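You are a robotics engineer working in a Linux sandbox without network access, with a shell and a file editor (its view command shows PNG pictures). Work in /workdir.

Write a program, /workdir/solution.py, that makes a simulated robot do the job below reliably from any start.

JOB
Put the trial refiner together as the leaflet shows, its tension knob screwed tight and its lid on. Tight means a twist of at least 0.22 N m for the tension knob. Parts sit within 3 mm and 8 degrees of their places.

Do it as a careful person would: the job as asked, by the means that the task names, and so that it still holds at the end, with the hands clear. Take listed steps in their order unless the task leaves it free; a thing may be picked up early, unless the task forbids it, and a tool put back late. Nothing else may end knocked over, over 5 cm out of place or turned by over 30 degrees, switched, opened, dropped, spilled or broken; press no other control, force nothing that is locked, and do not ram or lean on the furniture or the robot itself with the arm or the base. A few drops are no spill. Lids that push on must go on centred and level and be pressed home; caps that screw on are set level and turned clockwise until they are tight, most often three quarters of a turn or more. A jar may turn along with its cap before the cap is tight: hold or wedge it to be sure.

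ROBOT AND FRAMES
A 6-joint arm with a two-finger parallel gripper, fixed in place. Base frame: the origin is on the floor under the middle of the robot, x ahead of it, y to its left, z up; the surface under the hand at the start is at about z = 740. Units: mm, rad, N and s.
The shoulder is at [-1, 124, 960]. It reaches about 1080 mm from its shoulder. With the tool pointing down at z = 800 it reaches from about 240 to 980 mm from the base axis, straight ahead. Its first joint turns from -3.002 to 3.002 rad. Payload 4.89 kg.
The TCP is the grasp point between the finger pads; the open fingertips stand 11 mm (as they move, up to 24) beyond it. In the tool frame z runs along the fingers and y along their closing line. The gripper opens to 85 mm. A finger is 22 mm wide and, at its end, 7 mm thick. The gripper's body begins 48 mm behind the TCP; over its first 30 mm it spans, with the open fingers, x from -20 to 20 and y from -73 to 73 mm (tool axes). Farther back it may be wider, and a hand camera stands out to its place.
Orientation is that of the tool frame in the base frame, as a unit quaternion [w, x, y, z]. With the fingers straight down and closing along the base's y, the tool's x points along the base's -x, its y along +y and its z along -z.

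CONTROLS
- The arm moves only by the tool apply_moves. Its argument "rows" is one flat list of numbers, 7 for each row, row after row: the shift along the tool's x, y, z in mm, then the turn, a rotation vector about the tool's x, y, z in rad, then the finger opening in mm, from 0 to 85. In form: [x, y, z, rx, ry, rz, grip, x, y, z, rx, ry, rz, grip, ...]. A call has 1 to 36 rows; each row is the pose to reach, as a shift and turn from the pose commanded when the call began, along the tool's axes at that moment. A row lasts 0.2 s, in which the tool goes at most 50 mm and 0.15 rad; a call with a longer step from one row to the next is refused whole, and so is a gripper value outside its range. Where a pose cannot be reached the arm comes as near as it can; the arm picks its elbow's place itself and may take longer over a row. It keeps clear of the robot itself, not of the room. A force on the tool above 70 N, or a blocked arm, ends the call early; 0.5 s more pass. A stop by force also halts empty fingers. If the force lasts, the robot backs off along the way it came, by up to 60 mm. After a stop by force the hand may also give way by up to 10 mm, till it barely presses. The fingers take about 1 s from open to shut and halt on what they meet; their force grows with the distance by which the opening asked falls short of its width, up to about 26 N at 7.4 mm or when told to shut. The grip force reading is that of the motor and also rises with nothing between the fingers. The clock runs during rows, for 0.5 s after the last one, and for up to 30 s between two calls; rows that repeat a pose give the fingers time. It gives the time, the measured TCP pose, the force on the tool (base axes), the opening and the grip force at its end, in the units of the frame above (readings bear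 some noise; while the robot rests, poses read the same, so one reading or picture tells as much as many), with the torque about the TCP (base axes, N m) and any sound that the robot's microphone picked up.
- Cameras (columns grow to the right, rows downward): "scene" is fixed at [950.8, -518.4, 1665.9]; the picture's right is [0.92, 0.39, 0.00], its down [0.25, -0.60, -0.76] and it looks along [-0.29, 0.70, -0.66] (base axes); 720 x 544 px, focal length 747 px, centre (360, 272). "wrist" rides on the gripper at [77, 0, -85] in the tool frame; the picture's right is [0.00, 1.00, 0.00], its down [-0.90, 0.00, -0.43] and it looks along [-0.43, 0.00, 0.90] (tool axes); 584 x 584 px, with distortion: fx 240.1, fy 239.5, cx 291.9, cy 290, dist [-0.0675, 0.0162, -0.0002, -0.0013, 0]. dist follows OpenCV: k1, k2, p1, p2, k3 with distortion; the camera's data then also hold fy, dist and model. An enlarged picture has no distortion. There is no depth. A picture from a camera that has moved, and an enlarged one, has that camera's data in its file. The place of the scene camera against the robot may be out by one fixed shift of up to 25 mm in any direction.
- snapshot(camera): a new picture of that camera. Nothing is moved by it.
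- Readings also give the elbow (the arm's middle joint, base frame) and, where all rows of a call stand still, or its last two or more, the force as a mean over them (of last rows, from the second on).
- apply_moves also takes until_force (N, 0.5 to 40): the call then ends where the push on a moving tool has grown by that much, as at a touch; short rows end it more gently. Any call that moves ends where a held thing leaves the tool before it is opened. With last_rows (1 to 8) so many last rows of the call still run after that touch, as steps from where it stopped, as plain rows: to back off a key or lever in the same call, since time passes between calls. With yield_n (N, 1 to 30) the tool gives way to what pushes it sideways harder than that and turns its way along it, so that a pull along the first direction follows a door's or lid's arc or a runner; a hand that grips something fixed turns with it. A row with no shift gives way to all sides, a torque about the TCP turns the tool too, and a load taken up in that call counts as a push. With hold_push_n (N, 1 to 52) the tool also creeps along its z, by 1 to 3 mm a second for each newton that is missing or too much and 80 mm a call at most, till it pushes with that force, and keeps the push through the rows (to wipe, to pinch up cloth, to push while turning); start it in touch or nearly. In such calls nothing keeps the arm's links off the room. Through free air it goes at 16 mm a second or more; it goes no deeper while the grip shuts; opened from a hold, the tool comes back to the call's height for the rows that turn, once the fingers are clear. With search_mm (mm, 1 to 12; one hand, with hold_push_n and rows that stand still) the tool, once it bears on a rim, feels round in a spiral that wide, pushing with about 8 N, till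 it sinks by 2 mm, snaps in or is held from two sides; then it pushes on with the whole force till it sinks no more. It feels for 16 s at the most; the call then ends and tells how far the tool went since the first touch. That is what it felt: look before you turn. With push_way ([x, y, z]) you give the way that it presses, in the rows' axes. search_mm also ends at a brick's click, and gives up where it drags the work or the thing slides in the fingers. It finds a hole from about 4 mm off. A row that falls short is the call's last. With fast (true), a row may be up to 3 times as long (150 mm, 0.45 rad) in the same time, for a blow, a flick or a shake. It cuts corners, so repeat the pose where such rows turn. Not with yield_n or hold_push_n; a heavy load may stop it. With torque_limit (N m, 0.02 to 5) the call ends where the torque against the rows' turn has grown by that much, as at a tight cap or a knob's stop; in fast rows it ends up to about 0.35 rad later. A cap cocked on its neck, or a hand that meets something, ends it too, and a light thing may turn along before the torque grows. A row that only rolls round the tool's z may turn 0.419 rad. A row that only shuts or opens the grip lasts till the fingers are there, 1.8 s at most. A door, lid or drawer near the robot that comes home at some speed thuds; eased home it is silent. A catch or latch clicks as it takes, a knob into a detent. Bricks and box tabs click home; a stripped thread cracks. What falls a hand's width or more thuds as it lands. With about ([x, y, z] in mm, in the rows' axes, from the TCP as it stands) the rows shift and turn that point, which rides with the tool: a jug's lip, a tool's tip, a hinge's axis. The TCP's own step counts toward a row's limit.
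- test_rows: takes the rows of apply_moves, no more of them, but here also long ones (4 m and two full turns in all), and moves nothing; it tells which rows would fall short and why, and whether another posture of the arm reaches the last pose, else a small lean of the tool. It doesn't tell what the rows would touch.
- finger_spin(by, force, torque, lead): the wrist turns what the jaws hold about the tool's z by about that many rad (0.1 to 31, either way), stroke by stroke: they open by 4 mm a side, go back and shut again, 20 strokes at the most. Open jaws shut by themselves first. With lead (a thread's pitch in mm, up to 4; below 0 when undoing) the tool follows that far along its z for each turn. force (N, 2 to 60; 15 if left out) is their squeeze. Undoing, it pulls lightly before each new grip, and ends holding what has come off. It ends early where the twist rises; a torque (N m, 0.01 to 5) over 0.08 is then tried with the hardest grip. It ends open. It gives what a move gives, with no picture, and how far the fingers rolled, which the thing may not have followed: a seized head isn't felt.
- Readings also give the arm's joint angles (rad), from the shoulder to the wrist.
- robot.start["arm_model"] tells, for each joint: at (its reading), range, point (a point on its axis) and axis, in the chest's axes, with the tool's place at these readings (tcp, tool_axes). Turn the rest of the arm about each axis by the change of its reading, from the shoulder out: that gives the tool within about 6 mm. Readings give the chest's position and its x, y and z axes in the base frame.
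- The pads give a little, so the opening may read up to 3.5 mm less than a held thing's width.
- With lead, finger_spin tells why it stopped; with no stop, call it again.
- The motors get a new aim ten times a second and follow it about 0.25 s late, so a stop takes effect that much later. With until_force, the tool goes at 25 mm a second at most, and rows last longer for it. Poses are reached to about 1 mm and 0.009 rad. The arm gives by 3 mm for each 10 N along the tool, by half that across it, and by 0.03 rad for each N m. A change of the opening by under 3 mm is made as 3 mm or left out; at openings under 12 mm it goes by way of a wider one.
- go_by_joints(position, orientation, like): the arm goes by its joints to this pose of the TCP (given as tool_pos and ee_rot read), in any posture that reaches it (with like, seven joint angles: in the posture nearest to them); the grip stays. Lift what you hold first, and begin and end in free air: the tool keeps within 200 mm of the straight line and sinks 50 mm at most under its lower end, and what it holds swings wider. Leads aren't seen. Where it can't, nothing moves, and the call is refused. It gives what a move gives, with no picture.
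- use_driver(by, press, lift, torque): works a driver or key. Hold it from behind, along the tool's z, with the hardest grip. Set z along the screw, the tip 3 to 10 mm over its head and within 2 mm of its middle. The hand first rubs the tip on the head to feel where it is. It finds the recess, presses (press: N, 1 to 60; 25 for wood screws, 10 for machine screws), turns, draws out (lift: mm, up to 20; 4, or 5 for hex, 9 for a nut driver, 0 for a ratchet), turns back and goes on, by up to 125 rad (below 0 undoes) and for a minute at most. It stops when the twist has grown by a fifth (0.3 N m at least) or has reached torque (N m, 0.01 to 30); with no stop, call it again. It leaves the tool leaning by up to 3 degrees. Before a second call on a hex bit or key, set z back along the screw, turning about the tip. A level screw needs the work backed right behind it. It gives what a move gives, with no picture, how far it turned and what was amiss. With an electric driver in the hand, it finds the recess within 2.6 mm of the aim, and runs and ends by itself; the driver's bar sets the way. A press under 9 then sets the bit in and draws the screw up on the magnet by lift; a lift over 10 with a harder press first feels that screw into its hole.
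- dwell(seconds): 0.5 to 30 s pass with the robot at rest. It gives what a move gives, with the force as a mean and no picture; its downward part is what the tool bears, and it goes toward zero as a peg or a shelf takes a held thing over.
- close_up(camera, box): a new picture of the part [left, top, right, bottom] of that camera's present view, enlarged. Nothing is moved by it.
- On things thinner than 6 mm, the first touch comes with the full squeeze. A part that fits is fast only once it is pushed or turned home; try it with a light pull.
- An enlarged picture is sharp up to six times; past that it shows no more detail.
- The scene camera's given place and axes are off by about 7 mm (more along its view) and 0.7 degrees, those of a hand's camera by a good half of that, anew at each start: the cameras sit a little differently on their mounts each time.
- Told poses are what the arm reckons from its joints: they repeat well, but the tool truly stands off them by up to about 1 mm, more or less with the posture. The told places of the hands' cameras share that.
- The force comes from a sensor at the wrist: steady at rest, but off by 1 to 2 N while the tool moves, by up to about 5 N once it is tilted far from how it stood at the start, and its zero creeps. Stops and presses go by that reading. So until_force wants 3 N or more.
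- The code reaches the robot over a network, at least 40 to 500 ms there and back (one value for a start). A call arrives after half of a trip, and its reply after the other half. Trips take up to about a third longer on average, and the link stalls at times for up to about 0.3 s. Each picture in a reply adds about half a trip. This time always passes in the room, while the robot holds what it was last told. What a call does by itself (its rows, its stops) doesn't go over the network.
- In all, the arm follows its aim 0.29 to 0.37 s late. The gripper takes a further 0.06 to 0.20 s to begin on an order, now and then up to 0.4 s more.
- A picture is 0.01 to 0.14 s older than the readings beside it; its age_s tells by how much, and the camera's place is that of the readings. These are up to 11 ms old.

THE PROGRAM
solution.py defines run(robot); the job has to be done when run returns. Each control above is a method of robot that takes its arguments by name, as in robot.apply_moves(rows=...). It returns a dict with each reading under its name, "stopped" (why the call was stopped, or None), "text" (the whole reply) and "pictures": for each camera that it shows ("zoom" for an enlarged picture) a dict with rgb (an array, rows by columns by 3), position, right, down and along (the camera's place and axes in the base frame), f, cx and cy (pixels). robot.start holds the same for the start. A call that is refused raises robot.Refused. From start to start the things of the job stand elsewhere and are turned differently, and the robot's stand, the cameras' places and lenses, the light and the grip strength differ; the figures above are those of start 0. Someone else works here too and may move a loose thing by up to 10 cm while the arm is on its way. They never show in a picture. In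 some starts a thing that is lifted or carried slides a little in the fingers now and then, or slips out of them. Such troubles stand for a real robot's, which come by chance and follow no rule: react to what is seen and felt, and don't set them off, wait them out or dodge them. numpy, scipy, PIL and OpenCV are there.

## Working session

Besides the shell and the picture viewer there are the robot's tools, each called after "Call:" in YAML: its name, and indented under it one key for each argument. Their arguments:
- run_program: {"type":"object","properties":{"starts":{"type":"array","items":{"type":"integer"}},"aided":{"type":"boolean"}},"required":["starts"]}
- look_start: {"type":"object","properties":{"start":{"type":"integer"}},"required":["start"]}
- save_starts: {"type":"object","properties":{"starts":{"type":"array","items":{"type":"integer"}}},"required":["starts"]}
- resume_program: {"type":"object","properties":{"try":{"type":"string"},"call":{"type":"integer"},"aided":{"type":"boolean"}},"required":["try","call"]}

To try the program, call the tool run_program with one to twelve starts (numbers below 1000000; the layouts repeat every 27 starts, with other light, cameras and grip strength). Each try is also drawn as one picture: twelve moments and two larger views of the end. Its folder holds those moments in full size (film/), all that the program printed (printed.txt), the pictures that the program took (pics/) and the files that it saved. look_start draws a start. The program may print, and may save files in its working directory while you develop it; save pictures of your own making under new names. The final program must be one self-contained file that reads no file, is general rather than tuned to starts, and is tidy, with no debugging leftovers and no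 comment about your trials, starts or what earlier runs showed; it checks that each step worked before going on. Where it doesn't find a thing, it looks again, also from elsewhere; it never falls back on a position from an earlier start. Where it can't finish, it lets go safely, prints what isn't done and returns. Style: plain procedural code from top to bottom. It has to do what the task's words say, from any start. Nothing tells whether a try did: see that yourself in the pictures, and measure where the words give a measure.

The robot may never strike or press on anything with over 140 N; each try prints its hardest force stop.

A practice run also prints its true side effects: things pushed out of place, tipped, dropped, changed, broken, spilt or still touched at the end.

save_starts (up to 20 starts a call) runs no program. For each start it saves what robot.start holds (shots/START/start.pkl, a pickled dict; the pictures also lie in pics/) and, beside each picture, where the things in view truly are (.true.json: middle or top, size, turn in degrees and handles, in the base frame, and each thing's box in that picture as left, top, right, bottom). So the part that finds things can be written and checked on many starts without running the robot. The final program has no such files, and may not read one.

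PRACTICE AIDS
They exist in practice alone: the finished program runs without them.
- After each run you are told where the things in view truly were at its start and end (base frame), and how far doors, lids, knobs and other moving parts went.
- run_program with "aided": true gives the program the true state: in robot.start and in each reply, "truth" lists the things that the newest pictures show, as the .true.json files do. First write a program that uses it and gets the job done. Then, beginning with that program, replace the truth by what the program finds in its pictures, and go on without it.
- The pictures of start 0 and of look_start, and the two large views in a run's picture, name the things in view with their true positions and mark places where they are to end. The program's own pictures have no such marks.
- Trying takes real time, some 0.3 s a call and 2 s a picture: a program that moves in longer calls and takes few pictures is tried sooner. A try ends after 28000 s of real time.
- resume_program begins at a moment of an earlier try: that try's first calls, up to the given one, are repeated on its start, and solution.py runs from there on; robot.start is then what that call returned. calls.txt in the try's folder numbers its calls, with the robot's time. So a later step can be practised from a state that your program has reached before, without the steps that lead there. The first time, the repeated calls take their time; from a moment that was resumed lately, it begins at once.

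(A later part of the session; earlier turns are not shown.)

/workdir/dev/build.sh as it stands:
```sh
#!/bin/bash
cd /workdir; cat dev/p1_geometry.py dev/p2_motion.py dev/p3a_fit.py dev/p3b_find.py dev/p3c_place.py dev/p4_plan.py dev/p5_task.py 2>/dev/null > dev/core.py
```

```bash
cd /workdir; dev/build.sh; cp dev/core.py solution.py; cmp dev/core.py dev/core_v11.py; wc solution.py; python -m pyflakes solution.py 2>&1 | head
```

```text
 1447  9322 68409 solution.py
python3.13: No module named pyflakes
```

```bash
cd /workdir; sed -n 1,480p solution.py
```

```text
"""Put the trial refiner together: drum, seal, carrier, rollers, wipers, block, spring, collar, knob, lid.

Poses are 4 x 4 matrices in the base frame, lengths are in mm. Each part has a model of boxes and
tubes, which serves both to measure it in the hand camera's pictures and to keep the hand clear of it.
"""
from functools import lru_cache
from itertools import islice

import cv2
import numpy as np
from numpy.linalg import inv, norm
from scipy.spatial.transform import Rotation

S = {}          # the robot, its last readings and what is known of the work place


class Trouble(Exception):
    """A step that cannot be finished."""


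# ---------------------------------------------------------------- poses and shapes

def shift(x=0.0, y=0.0, z=0.0):
    pose = np.eye(4)
    pose[:3, 3] = x, y, z
    return pose


def turn(x=0.0, y=0.0, z=0.0):
    pose = np.eye(4)
    pose[:3, :3] = Rotation.from_rotvec([x, y, z]).as_matrix()
    return pose


def from_row(row):
    return shift(*row[:3]) @ turn(*row[3:6])


def as_row(pose):
    return np.r_[pose[:3, 3], Rotation.from_matrix(pose[:3, :3]).as_rotvec()]


def put(pose, points):
    return np.asarray(points, float) @ pose[:3, :3].T + pose[:3, 3]


def unit(vector):
    return vector / (norm(vector, axis=-1, keepdims=True) + 1e-12)


def heading(vector):
    return np.arctan2(vector[1], vector[0])


def angle(a, b):
    return np.arccos(np.clip(np.dot(a, b), -1, 1))


def box(x0, x1, y0, y1, z0, z1):
    return 'box', ((x0 + x1) / 2, (y0 + y1) / 2, (z0 + z1) / 2), (abs(x1 - x0) / 2, abs(y1 - y0) / 2, abs(z1 - z0) / 2)


def tube(radius, bore, z0, z1, lobes=0.0):
    return 'tube', (0, 0, (z0 + z1) / 2), (radius, bore, (z1 - z0) / 2, lobes)


def distance(shape, points):
    """Signed distance from a shape to points in its frame."""
    best = np.full(points.shape[:-1], 1e3)
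    for form, centre, size in shape:
        q = points - centre
        if form == 'box':
            d = np.abs(q) - size
        else:
            r = np.hypot(q[..., 0], q[..., 1])
            outer = size[0] + (size[3] * np.cos(6 * np.arctan2(q[..., 1], q[..., 0])) if size[3] else 0)
            d = np.stack([np.maximum(r - outer, size[1] - r if size[1] else -1e3), np.abs(q[..., 2]) - size[2]], -1)
        best = np.minimum(best, norm(np.maximum(d, 0), axis=-1) + np.minimum(d.max(-1), 0))
    return best


def edges(shape, pitch, eye=None):
    """Middles and spans of short pieces of a shape's edges, with its tubes' outlines as seen from eye."""
    lines = []
    for form, centre, size in shape:
        if form == 'box':
            for axis in range(3):
                run = np.linspace(-1, 1, max(2, int(2 * size[axis] / pitch)) + 1)
                for a, b in ((-1, -1), (-1, 1), (1, -1), (1, 1)):
                    lines.append(centre + np.roll(np.c_[run, 0 * run + a, 0 * run + b], axis, 1) * size)
            continue
        for radius, lobes in ((size[0], size[3]), (size[1], 0)):
            if radius:
                t = np.linspace(0, 2 * np.pi, max(16, int(2 * np.pi * radius / pitch)) + 1)
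                r = radius + lobes * np.cos(6 * t)
                lines += [centre + np.c_[r * np.cos(t), r * np.sin(t), 0 * t + z] for z in (-size[2], size[2])]
        if eye is None:
            sides = np.arange(8) * np.pi / 4
        else:
            spread = np.arccos(min(1, size[0] / (norm(eye[:2]) + 1e-9)))
            sides = [] if size[3] else heading(eye) + np.array([spread, -spread])
        z = np.linspace(-size[2], size[2], max(2, int(2 * size[2] / pitch)) + 1)
        lines += [centre + np.c_[0 * z + size[0] * np.cos(t), 0 * z + size[0] * np.sin(t), z] for t in sides]
    return np.vstack([(l[1:] + l[:-1]) / 2 for l in lines]), np.vstack([l[1:] - l[:-1] for l in lines])


def carrier_shape():
    shape = []
    for s in (-1, 1):
        shape += [box(-71.7, 71.7, 32.2 * s, 39 * s, -9, 9), box(-8.7, 8.7, 79.5 * s, 84 * s, -9, 9),
                  box(7.5 * s, 14.5 * s, -12, 12, -9, 9), box(-7.5, 7.5, 4.9 * s, 12 * s, -9, 9),
                  box(63.6 * s, 71.7 * s, -5.7, 5.7, -9, -3), box(14.5 * s, 26.6 * s, -5.7, 5.7, -9, -3)]
        for t in (-1, 1):
            shape += [box(2.55 * t, 8.7 * t, 39 * s, 79.5 * s, -9, 9),
                      box(63.6 * s, 71.7 * s, 5.7 * t, 32.2 * t, -9, 8),
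                      box(14.5 * s, 26.6 * s, 5.7 * t, 32.2 * t, -9, 8)]
    return shape


def board_shape():
    shape = [box(-135, 135, -55, 55, -4, 4)]
    for s in (-1, 1):
        shape += [box(x + 2.6 * s, x + 7.6 * s, -22, 22, 4, 19.7) for x in (60, 110)]
        shape += [box(x - 20, x + 20, 15.8 * s, 19.8 * s, 4, 7) for x in (-90, -5)]
    return shape


# A part's frame lies in its middle, with z along its bore, its axle or (wiper) towards its head.
# The base's frame lies in the middle of its platter, with x along the spindle's flats.
SHAPES = {
    'base': [box(-99.4, 99.4, -99.4, 99.4, -59.6, -11.4), tube(69.6, 0, -8, 0), tube(8, 0, 0, 26),
             box(-7.1, 7.1, -4.5, 4.5, 26, 44), tube(4, 0, 44, 108)],
    'drum': [tube(93, 90.8, -38, 38.3), tube(90.8, 14, -38, -28), tube(14, 8.5, -38, -16)],
    'seal': [tube(15, 8.7, -3, 3)],
    'carrier': carrier_shape(),
    'roller': [tube(29.7, 0, -16.7, 16.7), tube(9, 0, -17.3, 17.3), tube(4.9, 0, -25.7, 25.7)],
    'wiper': [box(-7, 7, -18.5, 18.5, 8, 26), box(-2, 2, -18.5, 18.5, -26, 8)],
    'block': [box(-25, 25, -12, 12, -7, 7), tube(4.6, 0, -7.05, 7.05)],
    'spring': [tube(8.6, 6.3, -12.5, 12.2)],
    'collar': [tube(13, 4.5, -4, 4)],
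    'knob': [tube(17.6, 0, 3.5, 15, 1.15), tube(9, 4, -15, 3.5)],
    'lid': [tube(94, 23.5, -8, -4), tube(27, 23.5, -4, 14)],
    'board': board_shape(),
    'leaflet': [box(-210, 210, -163, 163, -3, 0)],
}


def fingertip(opening):
    """How far the fingertips stand beyond the TCP."""
    return np.sqrt(57 ** 2 - (opening / 2 - 5) ** 2) - 32.3


def hand_shape(opening):
    tip, y = fingertip(opening), opening / 2
    shape = [box(-20, 20, -24, 24, -105, -48), box(-20, 20, -43, 43, -105, -65), tube(40, 0, -290, -105),
             box(-55, -32, -13, 13, -123, -85), box(64, 98, -13, 13, -118, -86)]
    for s in (-1, 1):
        shape += [box(-11, 11, y * s, (y + 7) * s, tip - 37.5, tip),
                  box(-7.5, 7.5, (y + 7) * s, (y + 14) * s, tip - 37.5, tip - 6.5),
                  box(-15, 15, y * s, (y + 34) * s, tip - 58, tip - 37.5),
                  box(-19, 19, min(y, 20) * s, max(68, y + 34) * s, -100, tip - 58)]
    return shape


@lru_cache(maxsize=4096)
def piece_outline(piece):
    return edges([piece], 6)[0]


def outline(shape):
    return np.vstack([piece_outline(piece) for piece in shape])


def radius(shape):
    return norm(outline(shape), axis=1).max()


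def clearance(shape, pose, things):
    """Least distance, up to 30 mm, between a shape at a pose and a list of (shape, pose)."""
    least = 30.0
    for other, place in things:
        for a, b, a_in_b in ((shape, other, inv(place) @ pose), (other, shape, inv(pose) @ place)):
            points, bounds = put(a_in_b, outline(a)), outline(b)
            points = points[((points > bounds.min(0) - least) & (points < bounds.max(0) + least)).all(1)]
            least = distance(b, points).min(initial=least)
    return least

# ---------------------------------------------------------------- the arm

DOWN = turn(y=np.pi)
SHOULDER = np.array([60.0, 0.0, 960.0])
FULL_STRETCH = 808
ROLL_LIMIT = 2.88
SWING_LIMIT = -1.86
CAMERA = shift(77, 0, -84.5) @ turn(y=-0.4449) @ turn(z=np.pi / 2)


def wrist_axes(position, along):
    """The arm's stretch, and the axes of its first two wrist joints, for a TCP and a tool direction."""
    wrist = position - 242 * along - SHOULDER
    swing = heading(wrist) - np.arcsin(min(1, 134 / norm(wrist[:2])))
    side = np.array([-np.sin(swing), np.cos(swing), 0])
    out = unit(np.cross(along, side))
    return norm(wrist - 134 * side - 100 * out), side, out


def roll_of(pose):
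    out = wrist_axes(pose[:3, 3], pose[:3, 2])[2]
    return np.arctan2(np.cross(pose[:3, 0], out) @ pose[:3, 2], -pose[:3, 0] @ out)


def rolled(position, along, roll):
    """The tool pose with this position and direction in which the last joint reads roll."""
    out = wrist_axes(position, along)[2]
    pose = shift(*position)
    pose[:3, :3] = np.c_[-out, np.cross(out, along), along]
    return pose @ turn(z=roll)


def way_into_reach(position, along):
    """The direction in which a TCP has to move for the arm to reach it; zero if it does already."""
    stretch, side, _ = wrist_axes(position, along)
    wrist = (position - 242 * along - SHOULDER) * [1, 1, 0]
    if np.arctan2(-side[0], side[1]) < SWING_LIMIT:
        return side
    return unit(wrist) * (1 if norm(wrist) < 370 else -1 if stretch > FULL_STRETCH else 0)


def reachable(pose):
    side = wrist_axes(pose[:3, 3], pose[:3, 2])[1]
    return (not way_into_reach(pose[:3, 3], pose[:3, 2]).any()
            and abs(side @ pose[:3, 2]) < 0.87 and abs(roll_of(pose)) < ROLL_LIMIT)


def within_reach(pose):
    """The pose, shifted level until the arm reaches it."""
    position, along = pose[:3, 3], pose[:3, 2]
    for _ in range(200):
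        way = way_into_reach(position, along)
        if not way.any():
            break
        position = position + 3 * way
    return rolled(position, along, roll_of(pose))


def wrist_clearance(pose, things):
    """Least distance between the arm's wrist joints and the things."""
    _, side, out = wrist_axes(pose[:3, 3], pose[:3, 2])
    joints = pose[:3, 3] - np.cumsum([242 * pose[:3, 2], 100 * out, 134 * side], 0)
    return min([joints[:, 2].min() - S['table']] + [distance(shape, put(inv(place), joints)).min() for shape, place in things]) - 66


def between(start, goal, share):
    if share == 1:
        return goal
    position = start[:3, 3] + share * (goal[:3, 3] - start[:3, 3])
    along = unit(start[:3, 2] + share * (goal[:3, 2] - start[:3, 2]))
    pose = rolled(position, along, roll_of(start) + share * (roll_of(goal) - roll_of(start)))
    return within_reach(pose) if norm((goal - start)[:2, 3]) > 20 else pose


def read(reply):
    w, x, y, z = reply['ee_rot']
    S['tool'] = shift(*S['offset'] + reply['tool_pos']) @ turn(*Rotation.from_quat([x, y, z, w]).as_rotvec())
    S['width'] = reply['grip_width']
    S['reply'] = reply
    return reply


def send(poses, **options):
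    """Run one call through these tool poses. Returns why it stopped early, or None."""
    rows = [[*as_row(inv(S['aim']) @ pose), S['grip']] for pose in poses]
    reply = read(S['robot'].apply_moves(rows=[float(v) for row in rows for v in row], **options))
    way = unit(poses[-1][:3, 3] - S['aim'][:3, 3])
    error = as_row(inv(poses[-1]) @ S['tool'])
    if 'hold_push_n' in options or norm(error[3:]) > 0.02:
        S['aim'] = S['tool']
    elif reply['stopped']:
        S['aim'] = shift(*way * (way @ (S['tool'] - poses[-1])[:3, 3])) @ poses[-1]
    else:
        S['aim'] = poses[-1] @ from_row(error * (0.25 * way.any() if norm(error[:3]) < 1.5 else 1))
    return reply['stopped']


def path(start, goal, pace):
    """The poses of the rows that lead straight from start to goal, at most pace mm apart."""
    swing = abs(roll_of(goal) - roll_of(start)) + angle(start[:3, 2], goal[:3, 2])
    count = int(max(norm((goal - start)[:3, 3]) / pace, swing / 0.14)) + 1
    while count < 400:
        poses = [between(start, goal, (k + 1) / count) for k in range(count)]
        steps = np.array([as_row(inv(a) @ b) for a, b in zip([start] + poses, poses)])
        if norm(steps[:, :3], axis=1).max() < 48 and norm(steps[:, 3:], axis=1).max() < 0.14:
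            return poses, 36 if swing < 2 else 18
        count += 1 + count // 8
    raise Trouble('the arm has no way to a pose')


def move(goal, pace=45, rest=0, **options):
    """Go straight to a pose and stand there for rest rows. Returns why it stopped early, or None."""
    for _ in range(8):
        poses, most = path(S['aim'], goal, pace)
        stopped = send(poses + [goal] * rest if len(poses) + rest <= most else poses[:most], **options)
        if stopped or len(poses) + rest <= most:
            return stopped
    return 'the arm does not get there'


def set_grip(opening):
    S['grip'] = float(np.clip(opening, 0, 85))
    return send([S['aim']] * 4)



# ---------------------------------------------------------------- measuring in pictures

def adopt(picture):
    """Add the camera's pose, corrected as far as it is known, and the hand's place to a picture."""
    pose = np.eye(4)
    pose[:3] = np.c_[picture['right'], picture['down'], picture['along'], picture['position']]
    return dict(picture, pose=pose, tone=np.sqrt(picture['rgb'].astype(np.float32) + 10), hand=[])


def pixels(picture, points):
    q = put(inv(picture['pose']), points)
    return picture['f'] * q[..., :2] / np.maximum(q[..., 2:], 1) + [picture['cx'], picture['cy']]


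def on_level(picture, pixel, level):
    """Where the ray through a pixel meets a level plane."""
    ray = picture['pose'][:3, :3] @ [pixel[0] - picture['cx'], pixel[1] - picture['cy'], picture['f']]
    return picture['pose'][:3, 3] + ray * (level - picture['pose'][2, 3]) / min(ray[2], -1)


def sample(image, spots):
    flat = spots.reshape(len(spots), -1, 2).astype(np.float32)
    found = cv2.remap(image, flat, None, cv2.INTER_LINEAR, borderMode=cv2.BORDER_REPLICATE)
    return found.reshape(spots.shape[:-1] + image.shape[2:])


def visible_edges(picture, shape, pose, screens):
    """The pieces of a shape's edges that neither it, the hand nor the screens hide."""
    eye = picture['pose'][:3, 3]
    points, spans = edges(shape, np.clip(radius(shape) / 14, 1.5, 6), put(inv(pose), eye))
    keep = np.arange(len(points))
    for other, place in [(shape, pose)] + picture['hand'] + list(screens):
        start = put(inv(place) @ pose, points[keep])
        rays = start[:, None] + unit(put(inv(place), eye) - start)[:, None] * np.geomspace(0.8, 220, 44)[:, None]
        keep = keep[distance(other, rays).min(1) > (-0.15 if other is shape else 0.3)]
    return points[keep], spans[keep]


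def nearest_edges(picture, points, spans, reach):
    """For each edge piece: the picture's normal to it, the way in mm to an edge within reach, and its weight."""
    middle = pixels(picture, points)
    along = pixels(picture, points + spans) - middle
    normal = unit(along[:, ::-1] * [1, -1])
    scale = picture['f'] / np.median(put(inv(picture['pose']), points)[:, 2])
    step = max(0.5, reach * scale / 10)
    spots = (middle[:, None, None] + normal[:, None, None] * step * np.arange(-11, 12)[:, None, None]
             + along[:, None, None] * np.linspace(-0.5, 0.5, 5)[:, None])
    tones = sample(cv2.GaussianBlur(picture['tone'], (0, 0), max(0.7, 0.7 * step)), spots).mean(2)
    slope = norm(tones[:, 2:] - tones[:, :-2], axis=2)
    peak = (slope[:, 1:-1] >= slope[:, 2:]) & (slope[:, 1:-1] >= slope[:, :-2])
    best = np.argmax(slope[:, 1:-1] * peak * np.exp(-0.5 * (np.arange(-9, 10) / 6) ** 2), 1) + 1
    before, top, after = (slope[np.arange(len(best)), best + k] for k in (-1, 0, 1))
    way = (best - 10 + np.clip(0.5 * (before - after) / (before - 2 * top + after - 1e-6), -0.5, 0.5)) * step / scale
    inside = ((middle > 4) & (middle < np.array(picture['rgb'].shape[1::-1]) - 5)).all(1)
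    usable = inside & (norm(along, axis=1) > 0.25 * scale * norm(spans, axis=1))
    return normal[usable], way[usable], (np.clip(top / 0.6 - 0.15, 0, 1) * peak.any(1))[usable], points[usable]


def fit(shape, pose, pictures, spread, reaches=(4, 2, 1), screens=(), axes=np.eye(3), calibrate=False):
    """Bring a shape's edges onto those in the pictures.

    spread tells how far the pose may be off, as shifts along and turns about the given axes. With calibrate
    the hand camera's mount is corrected too. Returns the pose and the share of the edges that were found.
    """
    stiffness = 1 / np.r_[spread, np.array([8, 8, 15, 0.02, 0.02, 0.02]) * (1 if calibrate else 1e-6)] ** 2
    moved, support = np.zeros(12), 0.0
    for level, reach in enumerate(reaches):
        if level % 2 == 0:
            outlines = [visible_edges(picture, shape, pose, screens) for picture in pictures]
        for _ in range(2):
            rows, ways, weights = [], [], []
            for picture, (points, spans) in zip(pictures, outlines):
                if len(points) < 8:
                    continue
                normal, way, weight, points = nearest_edges(picture, put(pose, points), spans @ pose[:3, :3].T, reach)
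                q = put(inv(picture['pose']), points)
                push = np.c_[normal, -(normal * q[:, :2]).sum(1) / q[:, 2]]
                world = push @ picture['pose'][:3, :3].T
                rows.append(np.c_[world @ axes, np.cross(points - pose[:3, 3], world) @ axes, -push, np.cross(push, q)])
                ways.append(way)
                weights.append(weight)
            if sum(map(len, ways)) < 8:
                return pose, 0.0
            rows, ways, weights = np.vstack(rows), np.hstack(ways), np.hstack(weights)
            change = np.zeros(12)
            for width in reach * np.array([0.6, 0.4, 0.25, 0.15, 0.15]) + 0.1:
                trust = weights / (1 + ((ways - rows @ change) / width) ** 2) / (3 * width) ** 2
                change = np.linalg.solve(rows.T * trust @ rows + np.diag(stiffness),
                                         rows.T * trust @ ways - stiffness * moved)
            moved += change
            pose = shift(*pose[:3, 3] + axes @ change[:3]) @ turn(*axes @ change[3:6]) @ shift(*-pose[:3, 3]) @ pose
            support = np.mean(weights * (np.abs(ways - rows @ change) < 0.5))
            if calibrate:
                S['mount'] = S['mount'] @ from_row(change[6:])
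                for picture in pictures:
                    picture['pose'] = picture['pose'] @ from_row(change[6:])
    return pose, support


# ---------------------------------------------------------------- recognising things

def silhouette(shape, project, size):
    """A mask of the shape, whose points project gives the pixels for."""
    mask = np.zeros(size, np.uint8)
    circle = np.array([[np.cos(t), np.sin(t), 0] for t in np.arange(24) * np.pi / 12])
    corners = np.array([[x, y, z] for x in (-1, 1) for y in (-1, 1) for z in (-1, 1)])

    def filled(points):
        outline = cv2.convexHull(np.clip(16 * project(points), -1e6, 1e6).astype(np.int32))
        return cv2.fillConvexPoly(np.zeros(size, np.uint8), outline, 1, shift=4)

    for form, centre, extent in shape:
        if form == 'box':
            mask |= filled(centre + corners * extent)
        else:
            ends = np.add(centre, [[0, 0, extent[2]], [0, 0, -extent[2]]])
            hole = filled(ends[0] + circle * extent[1]) & filled(ends[1] + circle * extent[1]) if extent[1] else 0
            mask |= filled(np.vstack([end + circle * extent[0] for end in ends])) & (1 - hole)
    return mask


def ramp(value, none, full):
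    return np.clip((value - none) / (full - none), 0, 1)


def blur(image, width):
    return cv2.GaussianBlur(image.astype(np.float32), (0, 0), width)


def tints(picture):
    """Log brightness, and log red and blue against green, of each pixel."""
    tone = np.log(blur(picture['rgb'], 0.8) + 8)
    return tone[..., 1], tone[..., ::2] - tone[..., 1:2]


def wood_near(picture, centre):
    """The table's tint in a ring round the base."""
    ring = [centre + [r * np.cos(t), r * np.sin(t), 0] for r in range(130, 200, 10) for t in np.arange(0, 6.28, 0.05)]
    found = sample(tints(picture)[1], pixels(picture, np.array(ring)))
    found = found[norm(found - WOOD, axis=1) < 0.16]
    return np.median(found, 0) if len(found) > 20 else WOOD


def materials(picture):
    """How much each pixel looks like each material, judged against the table's colour."""
    if 'looks' not in picture:
        light, tint = tints(picture)
        wood = picture['wood']
        for _ in range(3):
            table = norm(tint - wood, axis=2) < 0.05
            wood = np.median(tint[table], 0) if table.mean() > 0.03 else wood
        red, blue = np.moveaxis(tint - wood, 2, 0)
        usual = np.median(light[table] if table.any() else light)
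        light = light - usual - blur((light - usual) * table, 30) / (blur(table, 30) + 0.01)
        speck = max(3, 2.2 * picture['f'] / (picture['pose'][2, 3] - S['table']))
        grain = np.sqrt(blur((light - blur(light, speck)) ** 2, speck))
        plain = ramp(blue, 0.42, 0.32) * ramp(blue, -0.3, -0.15) * ramp(red, 0.2, 0.1)
        grey = plain * ramp(blue, 0.035, 0.09)
        free = 1 - sum(silhouette(shape, lambda p: pixels(picture, put(pose, p)), light.shape)
                       for shape, pose in picture['hand'])
        looks = {'wood': ramp(np.abs(red + blue), 0.12, 0.06) * ramp(blue, 0.08, 0.04) * ramp(blue, -0.4, -0.3),
                 'red': ramp(red, 0.3, 0.5),
                 'blue': ramp(blue, 0.25, 0.42) * ramp(red, -0.12, -0.25),
                 'brass': ramp(blue, -0.3, -0.48) * ramp(red, 0.55, 0.4),
                 'beech': ramp(blue, -0.05, -0.11) * ramp(blue, -0.45, -0.33) * ramp(red, 0.05, 0.1) * ramp(red, 0.4, 0.3),
                 'dark': plain * ramp(light, -0.45, -0.7),
                 'grey': grey,
```

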